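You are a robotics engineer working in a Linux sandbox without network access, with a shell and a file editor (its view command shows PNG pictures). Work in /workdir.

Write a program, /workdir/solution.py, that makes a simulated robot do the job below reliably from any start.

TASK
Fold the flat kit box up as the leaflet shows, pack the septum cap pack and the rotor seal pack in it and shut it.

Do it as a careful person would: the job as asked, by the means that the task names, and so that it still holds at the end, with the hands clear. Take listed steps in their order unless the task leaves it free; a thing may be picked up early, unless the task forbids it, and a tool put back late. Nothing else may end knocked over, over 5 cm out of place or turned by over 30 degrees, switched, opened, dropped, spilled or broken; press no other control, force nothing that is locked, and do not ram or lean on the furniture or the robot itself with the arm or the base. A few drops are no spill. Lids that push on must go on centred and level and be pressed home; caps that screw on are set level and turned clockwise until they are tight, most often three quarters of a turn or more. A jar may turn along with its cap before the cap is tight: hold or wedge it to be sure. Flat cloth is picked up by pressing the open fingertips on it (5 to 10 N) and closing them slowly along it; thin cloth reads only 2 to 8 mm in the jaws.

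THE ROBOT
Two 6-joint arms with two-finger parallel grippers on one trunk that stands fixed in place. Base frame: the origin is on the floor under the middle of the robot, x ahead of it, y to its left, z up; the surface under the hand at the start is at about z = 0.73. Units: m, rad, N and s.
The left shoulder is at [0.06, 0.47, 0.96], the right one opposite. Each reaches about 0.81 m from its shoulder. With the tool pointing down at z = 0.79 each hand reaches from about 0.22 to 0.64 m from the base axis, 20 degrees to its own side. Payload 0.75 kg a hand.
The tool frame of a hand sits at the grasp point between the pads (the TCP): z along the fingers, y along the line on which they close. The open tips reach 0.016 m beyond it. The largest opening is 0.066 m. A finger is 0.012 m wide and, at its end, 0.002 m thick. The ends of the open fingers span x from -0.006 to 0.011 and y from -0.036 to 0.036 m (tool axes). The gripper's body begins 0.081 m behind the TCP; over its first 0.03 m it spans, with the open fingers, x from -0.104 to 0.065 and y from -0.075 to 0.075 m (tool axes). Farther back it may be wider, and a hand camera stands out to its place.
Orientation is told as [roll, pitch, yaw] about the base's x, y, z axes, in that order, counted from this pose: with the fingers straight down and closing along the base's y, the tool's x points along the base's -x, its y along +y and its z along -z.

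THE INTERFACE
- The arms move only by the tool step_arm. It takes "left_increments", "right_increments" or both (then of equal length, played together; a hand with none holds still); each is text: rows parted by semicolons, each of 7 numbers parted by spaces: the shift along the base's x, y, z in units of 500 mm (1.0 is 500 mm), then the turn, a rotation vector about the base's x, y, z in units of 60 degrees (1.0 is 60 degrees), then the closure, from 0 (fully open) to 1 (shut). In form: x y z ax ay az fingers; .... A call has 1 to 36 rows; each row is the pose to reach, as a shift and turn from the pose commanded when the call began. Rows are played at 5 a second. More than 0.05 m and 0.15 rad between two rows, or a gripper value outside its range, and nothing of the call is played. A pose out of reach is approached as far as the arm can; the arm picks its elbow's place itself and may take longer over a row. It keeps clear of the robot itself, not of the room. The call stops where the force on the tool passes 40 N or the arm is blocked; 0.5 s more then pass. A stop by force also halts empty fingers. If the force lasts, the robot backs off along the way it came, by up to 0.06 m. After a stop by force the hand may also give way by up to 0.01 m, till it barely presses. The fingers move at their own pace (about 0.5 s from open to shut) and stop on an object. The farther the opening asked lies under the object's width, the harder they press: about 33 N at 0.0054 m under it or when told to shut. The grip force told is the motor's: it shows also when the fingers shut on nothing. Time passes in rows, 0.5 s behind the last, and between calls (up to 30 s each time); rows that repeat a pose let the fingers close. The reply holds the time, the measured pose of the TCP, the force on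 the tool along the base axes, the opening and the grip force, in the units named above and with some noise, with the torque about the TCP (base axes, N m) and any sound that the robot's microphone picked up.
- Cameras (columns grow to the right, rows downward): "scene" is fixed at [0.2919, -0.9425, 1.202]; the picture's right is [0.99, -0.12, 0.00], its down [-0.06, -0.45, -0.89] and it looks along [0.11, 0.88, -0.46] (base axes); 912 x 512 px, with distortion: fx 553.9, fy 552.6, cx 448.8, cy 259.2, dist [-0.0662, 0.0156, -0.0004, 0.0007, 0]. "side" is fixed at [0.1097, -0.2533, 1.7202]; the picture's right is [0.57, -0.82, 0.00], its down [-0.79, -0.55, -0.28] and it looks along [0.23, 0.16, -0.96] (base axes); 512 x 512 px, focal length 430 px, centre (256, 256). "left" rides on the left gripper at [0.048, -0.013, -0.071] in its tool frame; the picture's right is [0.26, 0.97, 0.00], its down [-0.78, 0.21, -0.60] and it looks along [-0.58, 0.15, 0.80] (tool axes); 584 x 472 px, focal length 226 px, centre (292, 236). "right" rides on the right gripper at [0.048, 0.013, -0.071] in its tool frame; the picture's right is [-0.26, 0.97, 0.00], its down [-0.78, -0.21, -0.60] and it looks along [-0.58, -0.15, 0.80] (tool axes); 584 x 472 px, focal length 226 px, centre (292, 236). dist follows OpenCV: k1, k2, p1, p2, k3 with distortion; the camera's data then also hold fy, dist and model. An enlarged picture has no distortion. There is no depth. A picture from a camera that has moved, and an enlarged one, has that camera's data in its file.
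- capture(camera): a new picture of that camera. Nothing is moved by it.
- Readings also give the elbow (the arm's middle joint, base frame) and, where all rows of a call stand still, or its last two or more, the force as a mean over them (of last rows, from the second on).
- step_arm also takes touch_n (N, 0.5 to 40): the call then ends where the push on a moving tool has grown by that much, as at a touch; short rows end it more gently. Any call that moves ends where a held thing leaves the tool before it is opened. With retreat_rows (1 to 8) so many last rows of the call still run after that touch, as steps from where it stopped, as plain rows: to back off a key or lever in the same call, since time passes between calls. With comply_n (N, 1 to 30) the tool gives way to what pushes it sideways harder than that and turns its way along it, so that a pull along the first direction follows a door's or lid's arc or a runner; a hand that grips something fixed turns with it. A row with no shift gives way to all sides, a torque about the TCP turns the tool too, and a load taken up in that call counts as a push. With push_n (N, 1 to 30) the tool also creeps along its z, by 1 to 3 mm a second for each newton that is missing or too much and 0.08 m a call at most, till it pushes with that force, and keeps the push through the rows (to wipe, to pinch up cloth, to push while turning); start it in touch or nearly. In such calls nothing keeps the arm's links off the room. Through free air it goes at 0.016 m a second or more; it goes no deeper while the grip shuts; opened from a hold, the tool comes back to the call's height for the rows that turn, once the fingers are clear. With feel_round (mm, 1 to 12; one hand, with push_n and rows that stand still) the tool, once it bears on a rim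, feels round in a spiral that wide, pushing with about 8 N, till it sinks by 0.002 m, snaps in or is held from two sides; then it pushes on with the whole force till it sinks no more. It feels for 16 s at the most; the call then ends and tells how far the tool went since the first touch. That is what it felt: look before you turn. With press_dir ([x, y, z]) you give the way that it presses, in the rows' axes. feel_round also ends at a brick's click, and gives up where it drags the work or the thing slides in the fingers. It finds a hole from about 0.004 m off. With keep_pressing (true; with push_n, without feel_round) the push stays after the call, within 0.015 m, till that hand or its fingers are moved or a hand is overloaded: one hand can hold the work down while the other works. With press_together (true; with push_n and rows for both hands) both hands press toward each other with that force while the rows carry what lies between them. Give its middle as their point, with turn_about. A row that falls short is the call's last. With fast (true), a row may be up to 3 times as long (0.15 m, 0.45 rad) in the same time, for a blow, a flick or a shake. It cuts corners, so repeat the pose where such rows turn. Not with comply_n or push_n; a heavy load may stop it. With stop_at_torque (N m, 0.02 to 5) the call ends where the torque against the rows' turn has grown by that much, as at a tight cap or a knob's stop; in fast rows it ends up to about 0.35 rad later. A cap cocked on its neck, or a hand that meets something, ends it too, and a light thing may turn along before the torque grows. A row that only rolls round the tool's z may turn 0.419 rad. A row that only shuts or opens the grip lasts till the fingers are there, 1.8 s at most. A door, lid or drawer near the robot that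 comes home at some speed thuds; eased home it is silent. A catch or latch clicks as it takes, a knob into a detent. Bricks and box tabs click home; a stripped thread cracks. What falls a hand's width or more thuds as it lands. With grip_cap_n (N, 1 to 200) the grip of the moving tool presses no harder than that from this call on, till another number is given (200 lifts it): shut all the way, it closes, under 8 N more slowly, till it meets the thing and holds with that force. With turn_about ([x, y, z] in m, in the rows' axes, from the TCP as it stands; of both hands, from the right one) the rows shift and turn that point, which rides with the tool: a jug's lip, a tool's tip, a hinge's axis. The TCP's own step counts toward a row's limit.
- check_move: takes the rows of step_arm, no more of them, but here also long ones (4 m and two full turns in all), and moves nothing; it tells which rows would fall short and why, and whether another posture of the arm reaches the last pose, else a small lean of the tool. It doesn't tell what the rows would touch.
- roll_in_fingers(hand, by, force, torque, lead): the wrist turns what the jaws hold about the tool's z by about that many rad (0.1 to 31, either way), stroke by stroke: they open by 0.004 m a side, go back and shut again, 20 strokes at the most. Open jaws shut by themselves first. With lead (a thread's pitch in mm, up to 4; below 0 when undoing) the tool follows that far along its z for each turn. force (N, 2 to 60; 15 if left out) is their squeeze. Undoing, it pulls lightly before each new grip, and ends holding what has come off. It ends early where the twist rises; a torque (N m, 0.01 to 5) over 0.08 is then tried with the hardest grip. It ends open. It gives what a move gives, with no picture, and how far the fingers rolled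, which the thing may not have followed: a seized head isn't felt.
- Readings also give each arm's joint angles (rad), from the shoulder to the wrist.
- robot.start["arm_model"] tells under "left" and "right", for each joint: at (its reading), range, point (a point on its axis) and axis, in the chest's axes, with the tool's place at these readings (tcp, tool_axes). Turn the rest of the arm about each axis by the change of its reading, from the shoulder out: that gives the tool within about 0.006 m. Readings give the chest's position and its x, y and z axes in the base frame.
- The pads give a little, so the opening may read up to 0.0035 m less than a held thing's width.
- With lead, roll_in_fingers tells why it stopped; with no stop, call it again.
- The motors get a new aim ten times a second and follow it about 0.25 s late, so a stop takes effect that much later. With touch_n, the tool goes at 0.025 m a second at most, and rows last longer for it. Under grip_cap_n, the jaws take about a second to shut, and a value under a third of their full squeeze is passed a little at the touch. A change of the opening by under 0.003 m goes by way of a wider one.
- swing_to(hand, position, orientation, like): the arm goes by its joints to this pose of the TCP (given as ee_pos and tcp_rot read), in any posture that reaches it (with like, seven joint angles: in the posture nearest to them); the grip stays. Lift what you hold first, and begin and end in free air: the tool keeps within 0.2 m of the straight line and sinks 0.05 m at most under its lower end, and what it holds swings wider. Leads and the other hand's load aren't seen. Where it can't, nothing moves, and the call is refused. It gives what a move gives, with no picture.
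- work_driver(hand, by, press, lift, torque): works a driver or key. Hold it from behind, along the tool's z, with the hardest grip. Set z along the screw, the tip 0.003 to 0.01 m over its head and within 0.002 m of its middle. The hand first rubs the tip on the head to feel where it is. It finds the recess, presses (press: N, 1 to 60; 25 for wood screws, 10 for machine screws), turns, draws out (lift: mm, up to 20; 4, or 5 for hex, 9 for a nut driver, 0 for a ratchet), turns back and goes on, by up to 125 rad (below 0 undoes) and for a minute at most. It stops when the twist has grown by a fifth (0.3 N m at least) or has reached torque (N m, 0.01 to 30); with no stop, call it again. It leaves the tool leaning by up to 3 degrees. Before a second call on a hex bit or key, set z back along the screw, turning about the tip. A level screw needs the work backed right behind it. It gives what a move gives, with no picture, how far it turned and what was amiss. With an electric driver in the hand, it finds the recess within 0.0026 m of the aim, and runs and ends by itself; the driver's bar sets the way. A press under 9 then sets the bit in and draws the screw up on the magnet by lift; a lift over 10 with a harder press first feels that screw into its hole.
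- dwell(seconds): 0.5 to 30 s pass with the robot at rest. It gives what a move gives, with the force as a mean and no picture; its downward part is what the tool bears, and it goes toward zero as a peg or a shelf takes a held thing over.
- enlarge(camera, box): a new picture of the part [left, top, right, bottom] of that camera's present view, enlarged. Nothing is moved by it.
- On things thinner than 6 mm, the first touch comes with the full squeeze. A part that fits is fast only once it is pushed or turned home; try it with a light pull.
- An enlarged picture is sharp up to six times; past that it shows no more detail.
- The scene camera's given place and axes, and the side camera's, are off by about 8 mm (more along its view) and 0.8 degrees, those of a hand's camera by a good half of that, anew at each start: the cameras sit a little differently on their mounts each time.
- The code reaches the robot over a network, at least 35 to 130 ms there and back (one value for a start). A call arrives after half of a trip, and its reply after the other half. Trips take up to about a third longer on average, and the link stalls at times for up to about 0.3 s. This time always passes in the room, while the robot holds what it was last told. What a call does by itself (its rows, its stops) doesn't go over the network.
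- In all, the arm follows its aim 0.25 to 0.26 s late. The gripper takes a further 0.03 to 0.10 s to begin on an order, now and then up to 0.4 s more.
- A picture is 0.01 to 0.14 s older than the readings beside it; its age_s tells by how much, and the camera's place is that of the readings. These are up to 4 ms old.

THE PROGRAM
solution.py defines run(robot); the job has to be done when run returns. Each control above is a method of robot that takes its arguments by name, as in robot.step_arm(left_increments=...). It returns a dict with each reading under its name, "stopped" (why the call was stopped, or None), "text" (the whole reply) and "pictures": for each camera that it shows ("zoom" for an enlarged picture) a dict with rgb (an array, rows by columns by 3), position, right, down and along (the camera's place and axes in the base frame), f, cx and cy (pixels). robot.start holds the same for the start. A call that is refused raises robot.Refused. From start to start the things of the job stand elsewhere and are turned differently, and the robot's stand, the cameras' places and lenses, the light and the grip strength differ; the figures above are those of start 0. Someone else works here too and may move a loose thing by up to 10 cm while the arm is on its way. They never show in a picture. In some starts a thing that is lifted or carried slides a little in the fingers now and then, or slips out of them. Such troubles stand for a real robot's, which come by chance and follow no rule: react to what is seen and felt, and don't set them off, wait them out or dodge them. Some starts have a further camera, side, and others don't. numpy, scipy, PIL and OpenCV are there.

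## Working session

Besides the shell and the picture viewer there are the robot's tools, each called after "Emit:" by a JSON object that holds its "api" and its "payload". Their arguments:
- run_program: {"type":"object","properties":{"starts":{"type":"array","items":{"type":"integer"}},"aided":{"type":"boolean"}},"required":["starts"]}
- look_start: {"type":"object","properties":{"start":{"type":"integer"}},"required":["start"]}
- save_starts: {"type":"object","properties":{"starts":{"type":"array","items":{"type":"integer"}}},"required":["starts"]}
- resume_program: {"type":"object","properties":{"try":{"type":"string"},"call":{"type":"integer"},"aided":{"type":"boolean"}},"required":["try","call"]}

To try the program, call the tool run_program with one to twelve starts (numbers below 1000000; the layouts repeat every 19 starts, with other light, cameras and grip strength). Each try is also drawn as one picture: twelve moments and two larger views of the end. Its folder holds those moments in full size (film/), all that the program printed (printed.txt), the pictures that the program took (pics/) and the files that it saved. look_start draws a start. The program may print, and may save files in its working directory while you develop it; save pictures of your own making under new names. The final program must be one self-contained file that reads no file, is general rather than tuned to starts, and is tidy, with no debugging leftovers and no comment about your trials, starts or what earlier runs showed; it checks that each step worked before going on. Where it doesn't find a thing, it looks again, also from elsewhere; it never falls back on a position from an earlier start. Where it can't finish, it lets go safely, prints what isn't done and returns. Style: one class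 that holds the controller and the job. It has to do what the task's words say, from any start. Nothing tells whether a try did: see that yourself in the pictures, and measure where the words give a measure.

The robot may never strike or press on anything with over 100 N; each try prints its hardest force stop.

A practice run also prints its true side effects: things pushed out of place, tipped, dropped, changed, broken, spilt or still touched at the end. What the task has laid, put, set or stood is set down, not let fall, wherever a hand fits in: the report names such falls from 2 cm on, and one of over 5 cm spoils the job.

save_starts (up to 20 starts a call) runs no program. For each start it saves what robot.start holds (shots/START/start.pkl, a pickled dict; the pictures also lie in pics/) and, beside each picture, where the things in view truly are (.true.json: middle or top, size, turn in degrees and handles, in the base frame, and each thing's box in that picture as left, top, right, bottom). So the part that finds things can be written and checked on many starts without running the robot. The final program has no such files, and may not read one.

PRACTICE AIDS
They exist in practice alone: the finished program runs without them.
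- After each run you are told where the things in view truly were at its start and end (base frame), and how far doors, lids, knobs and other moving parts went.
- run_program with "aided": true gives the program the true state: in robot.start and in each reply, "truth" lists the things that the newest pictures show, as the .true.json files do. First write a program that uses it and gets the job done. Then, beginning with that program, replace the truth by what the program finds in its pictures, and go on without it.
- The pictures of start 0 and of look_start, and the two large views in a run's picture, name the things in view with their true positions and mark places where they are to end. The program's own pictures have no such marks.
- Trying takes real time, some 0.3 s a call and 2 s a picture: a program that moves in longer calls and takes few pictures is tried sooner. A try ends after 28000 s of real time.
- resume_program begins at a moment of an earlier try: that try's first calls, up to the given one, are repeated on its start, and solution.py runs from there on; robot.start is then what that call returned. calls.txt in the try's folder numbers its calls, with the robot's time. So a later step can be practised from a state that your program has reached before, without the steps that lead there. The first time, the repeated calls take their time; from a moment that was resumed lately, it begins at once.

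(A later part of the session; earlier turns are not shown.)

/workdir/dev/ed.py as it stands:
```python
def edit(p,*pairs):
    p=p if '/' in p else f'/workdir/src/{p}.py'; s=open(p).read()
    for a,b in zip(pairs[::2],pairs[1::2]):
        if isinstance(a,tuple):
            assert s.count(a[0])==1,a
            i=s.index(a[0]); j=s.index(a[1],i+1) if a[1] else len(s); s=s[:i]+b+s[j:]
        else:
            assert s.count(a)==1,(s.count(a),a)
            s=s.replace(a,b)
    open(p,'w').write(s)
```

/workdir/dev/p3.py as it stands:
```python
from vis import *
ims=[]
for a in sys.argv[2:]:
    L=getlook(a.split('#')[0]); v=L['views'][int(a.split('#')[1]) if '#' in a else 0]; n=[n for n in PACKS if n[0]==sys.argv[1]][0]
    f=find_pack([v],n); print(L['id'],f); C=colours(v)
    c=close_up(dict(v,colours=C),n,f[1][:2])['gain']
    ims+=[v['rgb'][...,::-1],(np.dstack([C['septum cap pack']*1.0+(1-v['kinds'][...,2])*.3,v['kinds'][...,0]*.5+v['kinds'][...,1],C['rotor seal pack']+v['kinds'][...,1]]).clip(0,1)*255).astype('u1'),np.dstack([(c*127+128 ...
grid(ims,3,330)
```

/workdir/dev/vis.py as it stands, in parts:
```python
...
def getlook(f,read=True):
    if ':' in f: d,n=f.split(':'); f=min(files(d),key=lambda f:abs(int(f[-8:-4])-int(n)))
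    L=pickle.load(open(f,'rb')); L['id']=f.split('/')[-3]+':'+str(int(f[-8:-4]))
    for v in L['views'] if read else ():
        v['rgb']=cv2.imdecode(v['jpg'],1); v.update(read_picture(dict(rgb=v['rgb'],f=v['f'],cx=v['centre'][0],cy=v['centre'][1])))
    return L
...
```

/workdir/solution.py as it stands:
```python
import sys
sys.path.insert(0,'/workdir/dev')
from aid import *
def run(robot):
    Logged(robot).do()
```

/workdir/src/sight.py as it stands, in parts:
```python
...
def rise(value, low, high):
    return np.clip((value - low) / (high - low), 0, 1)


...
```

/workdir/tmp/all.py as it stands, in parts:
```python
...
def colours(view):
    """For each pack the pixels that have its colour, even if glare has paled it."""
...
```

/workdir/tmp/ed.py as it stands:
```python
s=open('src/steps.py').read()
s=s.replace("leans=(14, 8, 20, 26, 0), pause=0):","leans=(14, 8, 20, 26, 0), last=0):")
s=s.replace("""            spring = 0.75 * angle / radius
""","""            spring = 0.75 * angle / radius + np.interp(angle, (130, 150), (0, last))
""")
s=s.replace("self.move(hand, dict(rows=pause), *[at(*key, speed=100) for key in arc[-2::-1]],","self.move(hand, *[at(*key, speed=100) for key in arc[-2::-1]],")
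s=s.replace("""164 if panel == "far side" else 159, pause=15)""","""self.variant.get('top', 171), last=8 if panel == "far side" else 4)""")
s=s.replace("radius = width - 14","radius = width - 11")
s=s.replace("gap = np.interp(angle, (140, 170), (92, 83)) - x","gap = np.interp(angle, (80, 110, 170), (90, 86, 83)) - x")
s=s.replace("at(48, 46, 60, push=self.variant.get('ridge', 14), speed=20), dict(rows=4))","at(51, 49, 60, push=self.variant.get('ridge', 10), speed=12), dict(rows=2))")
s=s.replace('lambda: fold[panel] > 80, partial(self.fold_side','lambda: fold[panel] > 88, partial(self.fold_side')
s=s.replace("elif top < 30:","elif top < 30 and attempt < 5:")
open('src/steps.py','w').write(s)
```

View /workdir/tmp/a.png

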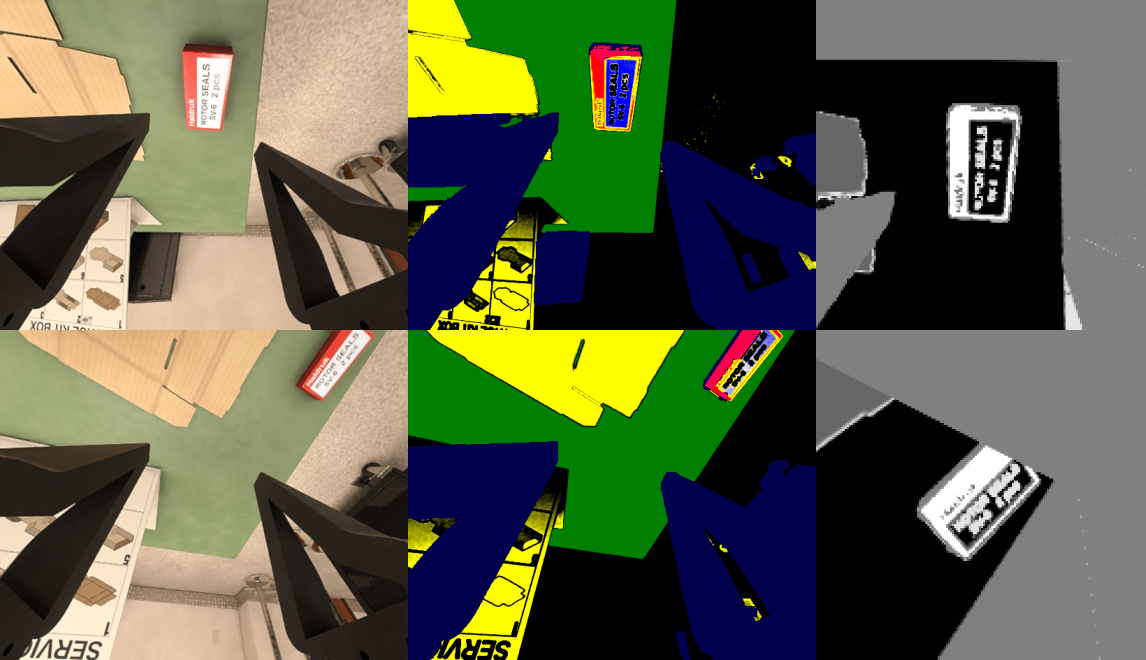

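```bash
cd /workdir; sed -n '/^def read_picture/,/^def given_pose/p' src/sight.py | head -80; cat dev/p6.py
```

```text
def read_picture(picture):
    """Maps of a picture: tone (brightness and two hues, counted from the table's), and how
    surely each pixel is table, card, or at least not hidden by the dark robot."""
    rgb = blurred(picture["rgb"].astype(np.float32), 0.7)
    red, green, blue = cv2.split(np.log(rgb + 5))
    tone = cv2.merge([green, red - green, green - blue])
    greenest = (tone[..., 2] - tone[..., 1] > 0.3) & (tone[..., 1] < 0.02) & (green > 4.2)
    if greenest.sum() < 2000:
        return None
    cast = np.median(tone[greenest][::7], axis=0)
    tone -= cast
    light, warm, yellow = cv2.split(tone)
    glare = rise(rgb[..., 0], 238, 248) * rise(rgb[..., 2], 250, 240)
    table = rise(warm, 0.14, 0.09) * rise(yellow, -0.2, -0.14) * (1 - glare)
    card = rise(warm + yellow + 0.17 * np.minimum(light, 0), 0.12, 0.22) * rise(warm, 0.17, 0.23)
    card = np.maximum(card, glare) * rise(warm, 0.8, 0.65)
    robot = (light < -0.55) & (card < 0.5) & (table < 0.5)
    robot = cv2.morphologyEx(robot.astype(np.uint8), cv2.MORPH_OPEN, np.ones((5, 5)))
    known = 1 - cv2.dilate(robot, np.ones((7, 7))).astype(np.float32)
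    return dict(tone=tone, cast=cast, kinds=cv2.merge([table * known, card * known, known]),
                f=picture["f"], centre=np.array([picture["cx"], picture["cy"]]))


def edge_maps(view, spot, reach):
    """The view at a size to suit the reach (mm at the spot), with maps of how near each pixel
    is to an edge of each direction."""
    size = min(1, 0.75 * max(np.linalg.norm(view["place"] - spot), 150) / view["f"])
    shrunk = partial(cv2.resize, dsize=None, fx=size, fy=size, interpolation=cv2.INTER_AREA)
    tone = shrunk(view["tone"]) * np.float32([1, 1.5, 0.7])
    x, y = (cv2.Sobel(tone, -1, dx, 1 - dx, scale=1 / 8) for dx in (1, 0))
    a, b = (blurred(part @ np.ones(3, "f"), 0.7) for part in (x * x - y * y, 2 * x * y))
    power = np.hypot(a, b) + 1e-9
    ridge = power / (power + 0.035 ** 2) * (power / cv2.dilate(power, np.ones((5, 5)))) ** 2
    maps = [np.maximum(a * cos(turn).astype("f") + b * sin(turn).astype("f"), 0) / power
            for turn in np.arange(DIRECTIONS) * 360 / DIRECTIONS]
    width = 0.75 * reach
    near = np.dstack([blurred(ridge * part ** 3, width) * (1.25 * width + 0.5) for part in maps])
    pad = partial(np.pad, pad_width=((1, 1), (1, 1), (0, 0)))
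    return dict(view, f=view["f"] * size, centre=view["centre"] * size + 1, reach=reach,
                near=pad(np.minimum(near, 1)), kinds=pad(blurred(shrunk(view["kinds"]), width / 2)))


def evidence(view, places, outs, normals):
    """For edge samples: how far each speaks for an edge of card there, and its weight."""
    def cell(uv):
        return (np.clip(uv[..., 1], 0, height - 1).astype(np.int32) * width
                + np.clip(uv[..., 0], 0, width - 1).astype(np.int32))

    height, width, _ = view["kinds"].shape
    uv, step = project(view, places), 2.5 + view["reach"]
    inner = project(view, places - step * outs)
    along = project(view, places + np.cross(outs, normals)) - uv
    direction = np.rint(np.arctan2(along[..., 0], -along[..., 1]) * (DIRECTIONS / np.pi))
    edge = view["near"].ravel()[cell(uv) * DIRECTIONS + direction.astype(np.int32) % DIRECTIONS]
    kinds = view["kinds"].reshape(-1, 3)
    within, beyond, known = kinds[cell(inner)], kinds[cell(2 * uv - inner)], kinds[cell(uv), 2]
    weight = np.minimum(np.hypot(along[..., 0], along[..., 1]) * 1.6, 1) * known
    support = edge * within[..., 1] * (0.8 + 0.5 * beyond[..., 0])
    return support - 0.25 - 0.6 * within[..., 0], weight


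def subset(edges, chosen):
    return tuple(part[chosen] for part in edges)


def cover(view, states, panels):
    """How much more card than table the panels cover beside the other ones, for each state."""
    def outlines(panels):
        for i in panels:
            corners = np.float32(PANELS[NAMES[i]][3]) @ axes[:, i, :, :2].transpose(0, 2, 1)
            uv = np.clip(project(view, corners + origins[:, i, None]), -1e4, 1e4)
            yield np.rint(16 * (uv / 3 - 0.5)).astype(np.int32)

    axes, origins = panel_frames(states)
    gain = cv2.resize(view["kinds"] @ CARD_NOT_TABLE, None, fx=1 / 3, fy=1 / 3,
                      interpolation=cv2.INTER_AREA)
    for outline in outlines(set(range(len(NAMES))) - set(panels)):
        cv2.fillPoly(gain, outline[:1], 0, shift=4)
    sums = []
    for shapes in zip(*outlines(panels)):
from vis import *
import collections
out=[]
for f in files(sys.argv[1] if len(sys.argv)>1 else '06[1-9]_start*'):
    L=getlook(f,False)
    if L['tag']!='locate' or not L['G'] or (len(L['views'])>8 and L['n']>480): continue
    L['views']=L['views'][-1:]; v=L['views'][0]
    if v['camera']!='left': continue
    v['rgb']=cv2.imdecode(v['jpg'],1); v.update(read_picture(dict(rgb=v['rgb'],f=v['f'],cx=v['centre'][0],cy=v['centre'][1])))
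    ns=[n for n in L['packs'] if L['packs'][n] is not None and n in L['T']]
    if not ns: continue
    n=min(ns,key=lambda n:np.linalg.norm(project(v,np.r_[L['packs'][n][:2],12])-[290,150])); t=L['T'][n]
    q,p,s=find_pack([v],n,L['packs'][n])
    if p is None: print(L['id'],'none'); continue
    e=gauge(p,*L['G'])-[*np.array(t['centre'][:2])*1000,t['yaw']]; e[2]=wrapped(e[2],180)
    out.append([q,*np.abs(e)])
    if q<.62 or np.abs(e).max()>4 or s: print(L['id'],n[:3],round(q,2),e,s)
out=np.array(out); print(len(out),np.round(np.median(out,0),2).tolist(),np.round(out.mean(0),2).tolist())
```

```bash
cd /workdir/dev; python - <<'E'
from vis import *
L=getlook('065_start68:74'); v=L['views'][2]; C=colours(v)
np.set_printoptions(precision=2)
m=C['septum cap pack']; print(m.sum(),np.percentile(v['tone'][m],[10,50,90],axis=0),v['cast'],np.median(v['rgb'][m],0))
L=getlook('065_start68:49'); v=L['views'][-1]; C=colours(v)
m=C['septum cap pack']; print(m.sum(),np.percentile(v['tone'][m],[10,50,90],axis=0),v['cast'],np.median(v['rgb'][m],0))
E
```

```text
2637 [[ 0.4   0.05 -0.31]
 [ 0.44  0.06 -0.3 ]
 [ 0.44  0.07 -0.3 ]] [ 5.12 -0.05  0.32] [255. 254. 251.]
7859 [[-0.1  -0.14 -0.61]
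 [ 0.43  0.02 -0.36]
 [ 0.52  0.07 -0.3 ]] [ 5.02 -0.06  0.32] [222. 231. 243.]
```

```bash
cd /workdir/dev; (OMP_NUM_THREADS=1 python p6.py > ../tmp/p6_before.txt 2>&1 &) ; sleep 3; python - <<'E'
from ed import edit
edit('packs','''    """For each pack the pixels that have its colour, even if glare has paled it."""
    light, warm, yellow = cv2.split(view["tone"])
    dark = rise(light, -0.2, -0.7)
    blue = (warm < 0.08) & (yellow < -0.24) & (warm + yellow < -0.22 - 0.3 * dark)
    red = (view["tone"] + view["cast"]) @ np.float32([0, 1, -1.1]) > 0.14 + 0.35 * dark
    return {"septum cap pack": blue, "rotor seal pack": red}
''','''    """For each pack the pixels that have its colour, even if glare has paled it."""
    light, warm, yellow = cv2.split(view["tone"])
    dark, raw = rise(light, -0.2, -0.7), view["tone"] + view["cast"]
    blue = (warm < 0.08) & (yellow < -0.24) & (warm + yellow < -0.22 - 0.3 * dark)
    blue &= raw[..., 0] + raw[..., 1] < np.log(240)         # burnt-out white has no hue
    red = raw @ np.float32([0, 1, -1.1]) > 0.14 + 0.35 * dark
    return {"septum cap pack": blue, "rotor seal pack": red}
''')
E
OMP_NUM_THREADS=1 python p6.py > ../tmp/p6_after.txt 2>&1; sleep 5; cat ../tmp/p6_before.txt; echo; cat ../tmp/p6_after.txt
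```

```text
061_start39:99 rot 0.59 [-0.6  1.  -0.5] False
063_start39:54 rot 0.6 [-1.7  0.1 -0.2] False
063_start39:74 rot 0.57 [-1.3  1.5 -0.2] False
063_start48:501 sep 0.78 [ 4.8 -1.2  0.1] False
063_start52:465 sep 0.75 [ 5.3 -0.8 -0.1] False
063_start56:457 sep 0.74 [ 5.2 -1.8 -1.2] False
064_start57:64 sep 0.8 [4.5 0.2 0.3] False
064_start57:432 sep 0.76 [ 6.  -0.6 -0.4] False
064_start59:468 sep 0.58 [ 4.2 -2.  -1. ] False
064_start59:482 rot 0.54 [ 1.  -0.8  0. ] False
064_start61:475 sep 0.79 [ 5.9 -1.6  0.1] False
064_start62:487 sep 0.71 [ 5.4 -2.1  0.4] False
064_start62:501 rot 0.64 [ 4.6 -1.9  0.9] False
064_start63:77 rot 0.59 [ 0.  -1.2 -0.7] False
064_start63:89 rot 0.62 [ 1.  -0.7  0.6] False
064_start65:555 sep 0.81 [ 5.4 -1.4  1.7] False
064_start65:569 rot 0.68 [ 4.6 -1.7 -1.8] False
064_start66:432 sep 0.84 [ 4.6 -0.8  1.2] False
064_start66:446 rot 0.68 [ 4.8 -2.  -1.4] False
065_start68:74 rot 0.01 [ 2.8  0.3 -0.3] False
065_start68:109 rot 0.11 [ 0.8 -0.1 -1. ] False
065_start69:510 rot 0.48 [ 3.5 -2.6 -1.6] False
065_start70:414 sep 0.82 [ 4.8 -2.6 -1.3] False
065_start72:49 sep 0.61 [ 0.7 -0.3  0.3] False
065_start72:503 sep 0.79 [ 6.6 -0.7  0.2] False
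065_start73:49 sep 0.5 [0.7 0.2 0.5] False
065_start73:76 rot 0.61 [-0.6  1.4 -0.4] False
065_start73:520 sep 0.78 [ 5.9 -1.3 -1.7] False
065_start74:54 rot 0.56 [ 1.1  0.3 -0.2] False
065_start74:71 rot 0.61 [-0.7  0.   1. ] False
065_start74:501 sep 0.76 [ 5.  -2.3  1.7] False
065_start74:512 rot 0.55 [ 0.6 -0.5  0.4] False
065_start77:441 sep 0.79 [ 5.6 -1.9 -0.2] False
065_start79:454 sep 0.8 [ 4.7 -2.9 -0.1] False
065_start79:460 rot 0.6 [-0.3  1.1  1.2] False
065_start79:469 rot 0.61 [ 2.6 -2.6  1.3] False
065_start86:491 sep 0.81 [ 4.2 -1.9  0.7] False
065_start86:535 rot 0.62 [ 3.8 -2.1 -0.6] False
065_start94:64 rot 0.52 [0.2 2.  1.2] False
065_start94:72 sep 0.56 [ 2.  -0.1 -0.5] False
065_start94:79 rot 0.57 [-0.   1.8  0.5] False
065_start94:500 sep 0.61 [1.1 1.2 0.4] False
065_start94:509 sep 0.57 [ 4.9 -0.5 -0.7] False
065_start94:515 rot 0.58 [ 2.8  1.3 -0.3] False
234 [0.77, 0.91, 0.72, 0.41] [0.75, 1.43, 0.86, 0.51]

061_start39:99 rot 0.59 [-0.6  1.  -0.5] False
063_start39:54 rot 0.6 [-1.7  0.1 -0.2] False
063_start39:74 rot 0.57 [-1.3  1.5 -0.2] False
063_start48:501 sep 0.78 [ 4.8 -1.2  0.1] False
063_start52:465 sep 0.75 [ 5.2 -0.6 -0.1] False
063_start56:457 sep 0.74 [ 5.2 -1.8 -1.2] False
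064_start57:64 sep 0.8 [4.5 0.2 0.3] False
064_start57:432 sep 0.76 [ 6.  -0.6 -0.4] False
064_start59:468 sep 0.59 [ 4.7 -1.3  0.3] False
064_start59:482 rot 0.54 [ 1.  -0.8  0. ] False
064_start61:475 sep 0.79 [ 5.9 -1.6  0.1] False
064_start62:487 sep 0.71 [ 5.4 -2.1  0.4] False
064_start62:501 rot 0.64 [ 4.6 -1.9  0.9] False
064_start63:77 rot 0.59 [ 0.  -1.2 -0.7] False
064_start63:89 rot 0.62 [ 1.  -0.7  0.6] False
064_start63:469 sep 0.82 [ 4.4 -2.7  2.8] False
064_start65:555 sep 0.81 [ 5.4 -1.4  1.7] False
064_start65:569 rot 0.68 [ 4.6 -1.7 -1.8] False
064_start66:432 sep 0.84 [ 4.6 -0.8  1.2] False
064_start66:446 rot 0.68 [ 4.8 -2.  -1.4] False
065_start68:49 sep 0.6 [ 0.6  0.7 -0.2] False
065_start69:495 sep 0.76 [ 4.5 -3.1  0.4] False
065_start69:510 rot 0.48 [ 3.5 -2.6 -1.6] False
065_start70:414 sep 0.82 [ 4.8 -2.6 -1.3] False
065_start72:49 sep 0.61 [ 0.7 -0.3  0.3] False
065_start72:503 sep 0.79 [ 6.6 -0.7  0.2] False
065_start73:49 sep 0.5 [0.7 0.2 0.5] False
065_start73:76 rot 0.61 [-0.6  1.4 -0.4] False
065_start73:520 sep 0.79 [ 5.3 -0.8  0.9] False
065_start74:54 rot 0.56 [ 1.1  0.3 -0.2] False
065_start74:71 rot 0.61 [-0.7  0.   1. ] False
065_start74:501 sep 0.76 [ 5.  -2.3  1.7] False
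065_start74:512 rot 0.55 [ 0.6 -0.5  0.4] False
065_start77:441 sep 0.79 [ 5.6 -1.9 -0.2] False
065_start79:460 rot 0.6 [-0.3  1.1  1.2] False
065_start79:469 rot 0.61 [ 2.6 -2.6  1.3] False
065_start86:491 sep 0.81 [ 4.2 -1.9  0.7] False
065_start86:535 rot 0.62 [ 3.8 -2.1 -0.6] False
065_start94:64 rot 0.52 [0.2 2.  1.2] False
065_start94:72 sep 0.53 [ 1.6  0.1 -1.4] False
065_start94:79 rot 0.57 [-0.   1.8  0.5] False
065_start94:500 sep 0.62 [ 1.7  0.8 -0.5] False
065_start94:509 sep 0.57 [ 4.9 -0.5 -0.7] False
065_start94:515 rot 0.58 [ 2.8  1.3 -0.3] False
234 [0.76, 0.9, 0.73, 0.43] [0.75, 1.42, 0.86, 0.52]
```

```bash
cd /workdir/dev; python p3.py r 065_start69:510#-1 065_start94:64#-1 064_start59:482#-1; cp ../tmp/a.png ../tmp/b.png;  python p3.py s 065_start73:49#-1 065_start94:72#-1 065_start68:49#-1; python -c "
import cv2,numpy as np
a=cv2.imread('/workdir/tmp/b.png');b=cv2.imread('/workdir/tmp/a.png');cv2.imwrite('/workdir/tmp/a.png',cv2.resize(np.hstack([a,b]),None,fx=.8,fy=.8,interpolation=cv2.INTER_AREA))"
```

```text
065_start69:510 (np.float64(0.48165146994729957), array([362. ,  45.5, -91. ]), False)
065_start94:64 (np.float64(0.5196152427350856), array([569.6,  92.9,  12.1]), False)
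064_start59:482 (np.float64(0.5361521095692312), array([364.4,  46.3, -89.6]), False)
065_start73:49 (np.float64(0.5038263615822739), array([397.5,  53.9,  72.9]), False)
065_start94:72 (np.float64(0.5306410443460621), array([411.1, 241. ,  46.6]), False)
065_start68:49 (np.float64(0.600690228756925), array([229.2, 297.2,  76.9]), False)
```

View /workdir/tmp/a.png

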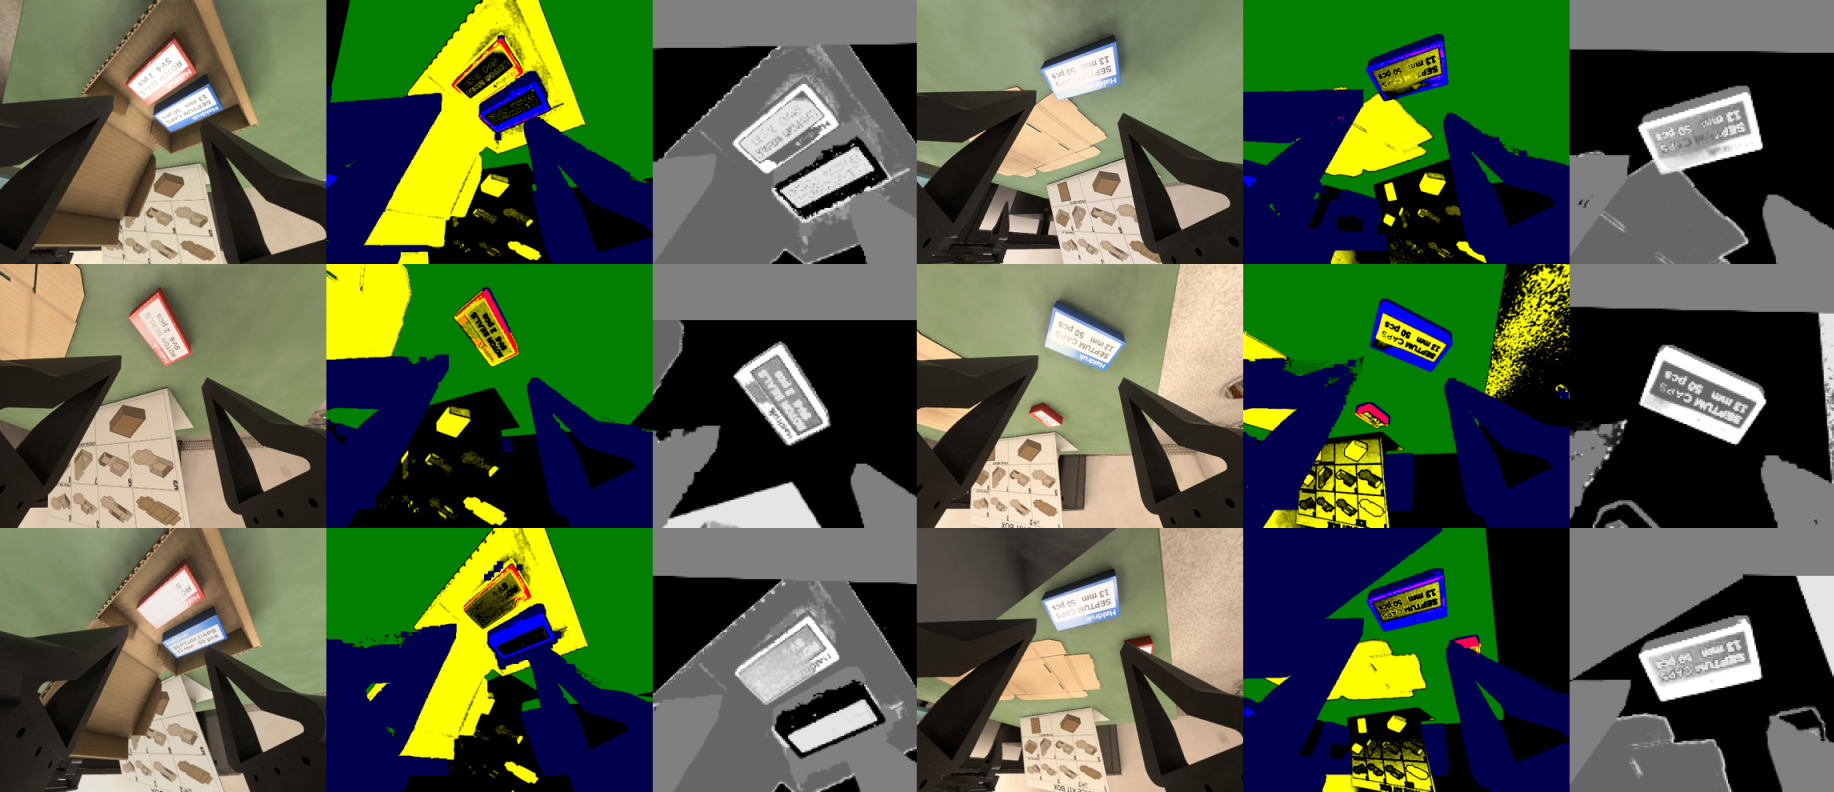

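```bash
cd /workdir/dev; python - <<'E'
from ed import edit
edit('packs','''    """A small view straight at the spot, with a map of how far each pixel speaks for the pack:
    its colour does, and so does a small patch that is neither table nor card, like its label."""''',
'''    """A small view straight at the spot, with a map of how far each pixel speaks for the pack:
    its colour does, and so does its label: what that colour frames, or a small patch that is
    neither table nor card."""''',
'''    return dict(close, gain=2 * own - anyone + 0.8 * label - (1 - anyone) * (table + 0.2 * card))
''','''    framed = np.zeros_like(own)
    for rim in cv2.findContours(np.uint8(own > 0.5), cv2.RETR_EXTERNAL, cv2.CHAIN_APPROX_NONE)[0]:
        cv2.fillConvexPoly(framed, cv2.convexHull(rim), 1)
    card *= 0.8 * framed - 0.2
    return dict(close, gain=2 * own - anyone + 0.8 * label + (1 - anyone) * (card - table))
''')
E
OMP_NUM_THREADS=1 python p6.py > ../tmp/p6_after.txt 2>&1; cat ../tmp/p6_after.txt
```

```text
063_start39:74 rot 0.61 [-1.3  1.5 -0.2] False
063_start48:501 sep 0.79 [ 4.8 -1.2  0.1] False
063_start52:465 sep 0.79 [ 5.2 -0.6 -0.1] False
063_start56:457 sep 0.79 [ 5.2 -1.8 -1.2] False
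064_start57:64 sep 0.87 [4.5 0.2 0.3] False
064_start57:432 sep 0.79 [ 6.  -0.6 -0.4] False
064_start57:446 rot 0.75 [ 6.  -2.1 -0.4] False
064_start59:468 sep 0.76 [ 4.7 -1.3  0.3] False
064_start61:475 sep 0.8 [ 5.9 -1.6  0.1] False
064_start62:487 sep 0.82 [ 5.4 -2.1  0.4] False
064_start62:501 rot 0.77 [ 4.1 -1.7  2. ] False
064_start63:469 sep 0.82 [ 4.4 -2.7  2.8] False
064_start64:503 rot 0.69 [ 4.2 -1.1 -1.3] False
064_start65:555 sep 0.81 [ 5.4 -1.4  1.7] False
064_start65:569 rot 0.73 [ 4.8 -1.7  0.1] False
064_start66:432 sep 0.84 [ 4.6 -0.8  1.2] False
065_start69:495 sep 0.82 [ 4.5 -3.1  0.4] False
065_start70:414 sep 0.82 [ 4.8 -2.6 -1.3] False
065_start72:503 sep 0.79 [ 6.6 -0.7  0.2] False
065_start73:520 sep 0.8 [ 5.3 -0.8  0.9] False
065_start74:501 sep 0.8 [ 5.  -2.3  1.7] False
065_start77:441 sep 0.79 [ 5.6 -1.9 -0.2] False
065_start79:469 rot 0.64 [ 4.4 -2.6 -1.1] False
065_start86:491 sep 0.81 [ 4.2 -1.9  0.7] False
065_start94:509 sep 0.76 [ 4.9 -0.5 -0.7] False
234 [0.81, 0.91, 0.75, 0.4] [0.81, 1.44, 0.89, 0.49]
```

```bash
cd /workdir; sed -n '/def crease/,/def flatten_ear/p' src/steps.py | tail -n +28
```

```text
        self.move(hand, dict(p=p + 3 * UP, gap=self.width(hand), force=np.zeros(6), rows=3),
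                  dict(p=p + 8 * UP, gap=OPEN), dict(p=p + 30 * UP), grip_cap_n=200)

    def turn_over(self, hand, panel, start, top, roll=-5, leans=(14, 8, 20, 26, 0), last=0):
        """The outer finger carries a creased panel's edge up, then pushes its face over."""
        width = WIDTH[panel]
        self.turns[panel] += 1
        radius = width - 11
        u, z = free_edge(width, start)
        bite = min(z, 14)                           # how far the fingertip is below the edge
        angles = np.linspace(90, top, 2 + int(top - 90) // 9)
        arc = [(*free_edge(radius, a), np.interp(a, (80, 135), (OPEN, 32))) for a in angles]
        at = self.leaning(hand, partial(self.across, hand, panel, roll=roll, finger=1),
                          [(u + 5, 0, OPEN), (u + 5, 70, OPEN)] + arc, leans)
        self.travel(hand, at(u + 5, z - bite + 3, OPEN))
        bias, table = self.bias[hand], 0
        if bite < 14:
            self.move(hand, at(u + 5, 0, OPEN, push=3, speed=20), dict(rows=1))
            table = self.miss(hand)[2] + 0.5
        ways = [at(u + 4, z - bite + table, OPEN),
                at(u - 1, z - bite + table, OPEN, pull=-4, rows=4)]
        for angle in range(int(start) + 4, 58, 4):
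            u, z = free_edge(width, angle)
            ways.append(at(u - 1, z - bite + table, OPEN, push=-1,
                           pull=-np.interp(angle, (20, 55), (4, 2))))
        for key, angle in zip(arc, angles):
            spring = 0.75 * angle / radius + np.interp(angle, (130, 150), (0, last))
            ways.append(at(*key, pull=-spring * sin(angle), push=-spring * cos(angle), speed=60))
        self.move(hand, *ways, dict(rows=1))
        self.insist(hand)
        self.bias[hand] = bias
        clear = np.interp(top, (92, 135), (width, 22))
        self.move(hand, *[at(*key, speed=100) for key in arc[-2::-1]],
                  at(clear, radius, OPEN, speed=100), at(clear, 70, OPEN))

    def fold_side(self, panel, attempt):
        self.focus = -20
        self.bring_box((355, -70, 0) if panel == "far side" else (402, -70, -5))
        if self.fold[panel] < 5:
            self.stand_aside("left")
            return self.crease("right", panel, attempt)
        self.hold("left", -18 * PANELS[panel][2][0], 55)
        top, last = (165, 5) if panel == "far side" else (163, 1)
        self.turn_over("right", panel, self.fold[panel], top, last=last)

    def fold_ear(self, panel, attempt):
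        """Folds an ear so far over that it springs back to square."""
        sx, sy = np.sign(PANELS[panel][1])
        hand = "left" if sy > 0 else "right"
        self.focus = sy * 60
        self.bring_box((340, -28, 0))
        self.hold(OTHER[hand], 0, -100 * sy)
        if self.fold[panel] > 55:
            self.flatten_ear(hand, sx, sy, self.fold[panel])
        elif self.twist_ear(hand, sx, sy, self.fold[panel], self.fold[PANELS[panel][0]]):
            self.flatten_ear(hand, sx, sy, 62)

    def twist_ear(self, hand, sx, sy, ear, side):
        """Pinches an ear from above and twists it in about its hinge."""
        def at(angle, gap=0, out=0):
            heading = self.box[2] + sy * 90 + sx * sy * angle + (180 if sx > 0 else 0)
            spot = (sx * (81.5 + out - 32 * sin(angle)), sy * (68.2 + 32 * cos(angle)), 30)
            return dict(p=placed(self.box, spot), R=yawed(heading) @ TOOL_DOWN, gap=gap)

        start, out = max(ear, 0), 38 * cos(side)
        astride = at(start, 50, out + 20 * sin(start - ear))
        self.travel(hand, astride)
        self.move(hand, astride, dict(at(start, 0, out), rows=2), dict(at(start), rows=2))
        gripped = self.width(hand) > 0.3
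        if gripped:
            self.move(hand, *[at(*key) for key in between([[start], [128], [75]], 7)])
        self.move(hand, dict(gap=30, rows=2), dict(p=self.aim[hand]["p"] + 35 * UP, speed=100))
        return gripped

    def flatten_ear(self, hand, sx, sy, ear):
```

```bash
cd /workdir; cat src/{head,sight,packs,arms,looks,steps}.py > solution.py; python dev/lint.py solution.py | grep -v "unused local"; wc solution.py; cp -r src old/src_066; grep -n -B3 -A3 "row 2" runs/065_start86/trace.txt | cut -c1-220 | head -50
```

```text
unused set()
missing attrs set() unused {'do', '__init__'} clash set()
long lines [] 1771
 1770 11407 91708 solution.py
110-161 fold_side/crease r at[-98 -32  1] e[-5 1 1] dR[-0.3 0.6 0.7] F27 w54.4/0.0 g12 box[-1 1] 
111-162 fold_side/crease r at[-96 -32 20] e[0 2 0] dR[0.8 -0.6 0.4] F35 w50.7/0.0 g10 box[0 1] ns=46
112-163 fold_side/crease r at[-99 -28 23] e[0 0 0] dR[0. 0. 0.] F7 w56.9/56.9 g0 box[0 2] ns=18
113:#    FAIL 163 row 2 (right hand):  41 N (the rea fold_side/crease
114-172 look/overlook l at[-9 155 116] e[0 -1 1] dR[-0.1 -0.2 0. ] F13 w66.0/66.0 g0 r at[ 9 -115 116] e[0 -1 1] dR[0. -0.4 -0. ] F11 w65.6/65.6 g0 box[1 2] 
115-# 175 t=303 near side up: ns=18 q84 [406. -66.  -6.] 1.1s
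116-176 hold/travel l at[18 55 16] e[0 1 0] dR[0.2 -0.1 -0.3] F12 w66.0/66.0 g0 box[1 0] 
117-177 fold_side/hold l at[18 55 7] e[3 0 0] dR[-0.4 -0.2 0.6] F24 w66.0/66.0 g0 box[1 0] 
118-178 turn_over/travel r at[-100 -32  14] e[-2 -3 -1] dR[-0.3 0.  0.3] F4 w65.6/65.6 g0 box[1 0] 
119-179 fold_side/turn_over r at[-33 -29 26] e[0 0 0] dR[0. 0. 0.] F4 w36.4/36.4 g1 box[2 0] ns=145 nfe=-25 nbe=-25
120:#    FAIL 179 row 28 (right hand):  40 N (the re fold_side/turn_over
121-188 look/overlook l at[-9 155 116] e[-1 -1 0] dR[-0.1 -0.1 -0. ] F12 w66.0/66.0 g0 r at[ 9 -115 116] e[1 1 1] dR[0.3 -0.4 0. ] F8 w66.1/66.0 g0 box[11 -1] ns=75 nfe=-9 nbe=-9
122-# 191 t=334 near side up: ns=75 nfe=-9 nbe=-9 q81 [417. -68.  -1.] 1.3s
123-192 lead_box/stand_aside l at[-1 225 116] e[-1 4 -5] dR[0.2 0.4 0.2] F15 w66.0/66.0 g0 box[0 1] 
--
196-276 fold_front/crease l at[ 0 142  1] e[-1 2 0] dR[1.  0.6 -0.5] F25 w59.4/0.0 g10 box[-1 1] 
197-277 fold_front/crease l at[ 0 138 17] e[-2 1 -1] dR[0.3 1.5 0.3] F39 w56.1/0.0 g12 box[-1 1] top=12 in=29 ffe=97
198-278 fold_front/crease l at[-1 141 20] e[0 0 0] dR[0. 0. 0.] F4 w60.1/60.1 g0 box[0 1] top=1 in=8
199:#    FAIL 278 row 2 (left hand):  43 N (the read fold_front/crease
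200-287 look/overlook l at[ 2 205 116] e[1 -1 -1] dR[-0.1 -0.1 -0.2] F9 w65.7/65.7 g0 r at[ -2 -115 116] e[-1 0 0] dR[0. -0.1 0.4] F9 w65.8/66.0 g0 box[-3 0] ffe=91
201-291 look/overlook l at[-110 110 202] e[0 1 0] dR[0.1 0.2 -0.1] F4 w65.7/65.7 g0 box[-3 0] 
202-293 look/overlook l at[ 2 205 116] e[-1 1 -1] dR[0.2 0.3 -0.1] F6 w65.7/65.7 g0 box[-3 0] 
--
274-376 fold_on_lid/crease r at[ 0 -263  1] e[1 -3 1] dR[-0.3 0.2 0.3] F26 w53.7/0.0 g10 box[-1 1] 
275-377 fold_on_lid/crease r at[ 0 -259  16] e[1 -1 0] dR[0.5 0.4 0.1] F39 w49.4/0.0 g10 box[-1 1] flap=45
276-378 fold_on_lid/crease r at[ 3 -262  19] e[0 0 0] dR[0. 0. 0.] F2 w54.5/54.5 g0 box[0 2] flap=18
277:#    FAIL 378 row 2 (right hand):  49 N (the rea fold_on_lid/crease
278-387 look/overlook l at[-4 155 116] e[1 -1 0] dR[-0. -0.2 0. ] F9 w66.0/66.0 g0 r at[ 4 -295 116] e[-1 -2 -2] dR[-0.2 0.2 0.2] F6 w66.2/66.2 g0 box[1 3] 
279-# 390 t=792 flap up: flap=17 q72 [368.  43.  -2.] 1.6s
280-391 hold/travel l at[ 0 -141  15] e[-2 -1 -1] dR[0.3 -0.1 -0.4] F15 w66.0/66.0 g0 box[1 1] 
--
303-417 fold_on_lid/crease r at[-87 -200  1] e[-3 -2 1] dR[-0.8 0.9 0.2] F35 w53.6/0.0 g11 box[-1 -1] 
304-418 fold_on_lid/crease r at[-84 -200  17] e[1 0 0] dR[0.3 -0.1 -0.3] F35 w49.4/0.0 g11 box[3 1] nw=46
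305-419 fold_on_lid/crease r at[-85 -197  19] e[0 0 0] dR[0. 0. 0.] F2 w55.8/55.8 g0 box[7 3] nw=18
306:#    FAIL 419 row 2 (right hand):  41 N (the rea fold_on_lid/crease
307-428 look/overlook l at[ 0 155 116] e[0 0 1] dR[-0.1 0.  0.2] F9 w66.0/66.0 g0 r at[ 0 -295 116] e[0 1 0] dR[0.1 0.2 0.2] F9 w65.9/65.9 g0 box[8 3] 
308-# 431 t=869 near wing up: nw=17 q75 [398.  46.  -1.] 1.3s
309-432 lead_box/stand_aside l at[-1 225 116] e[-2 2 -3] dR[0.1 0.2 -0. ] F13 w66.0/66.0 g0 box[0 -1] 
```

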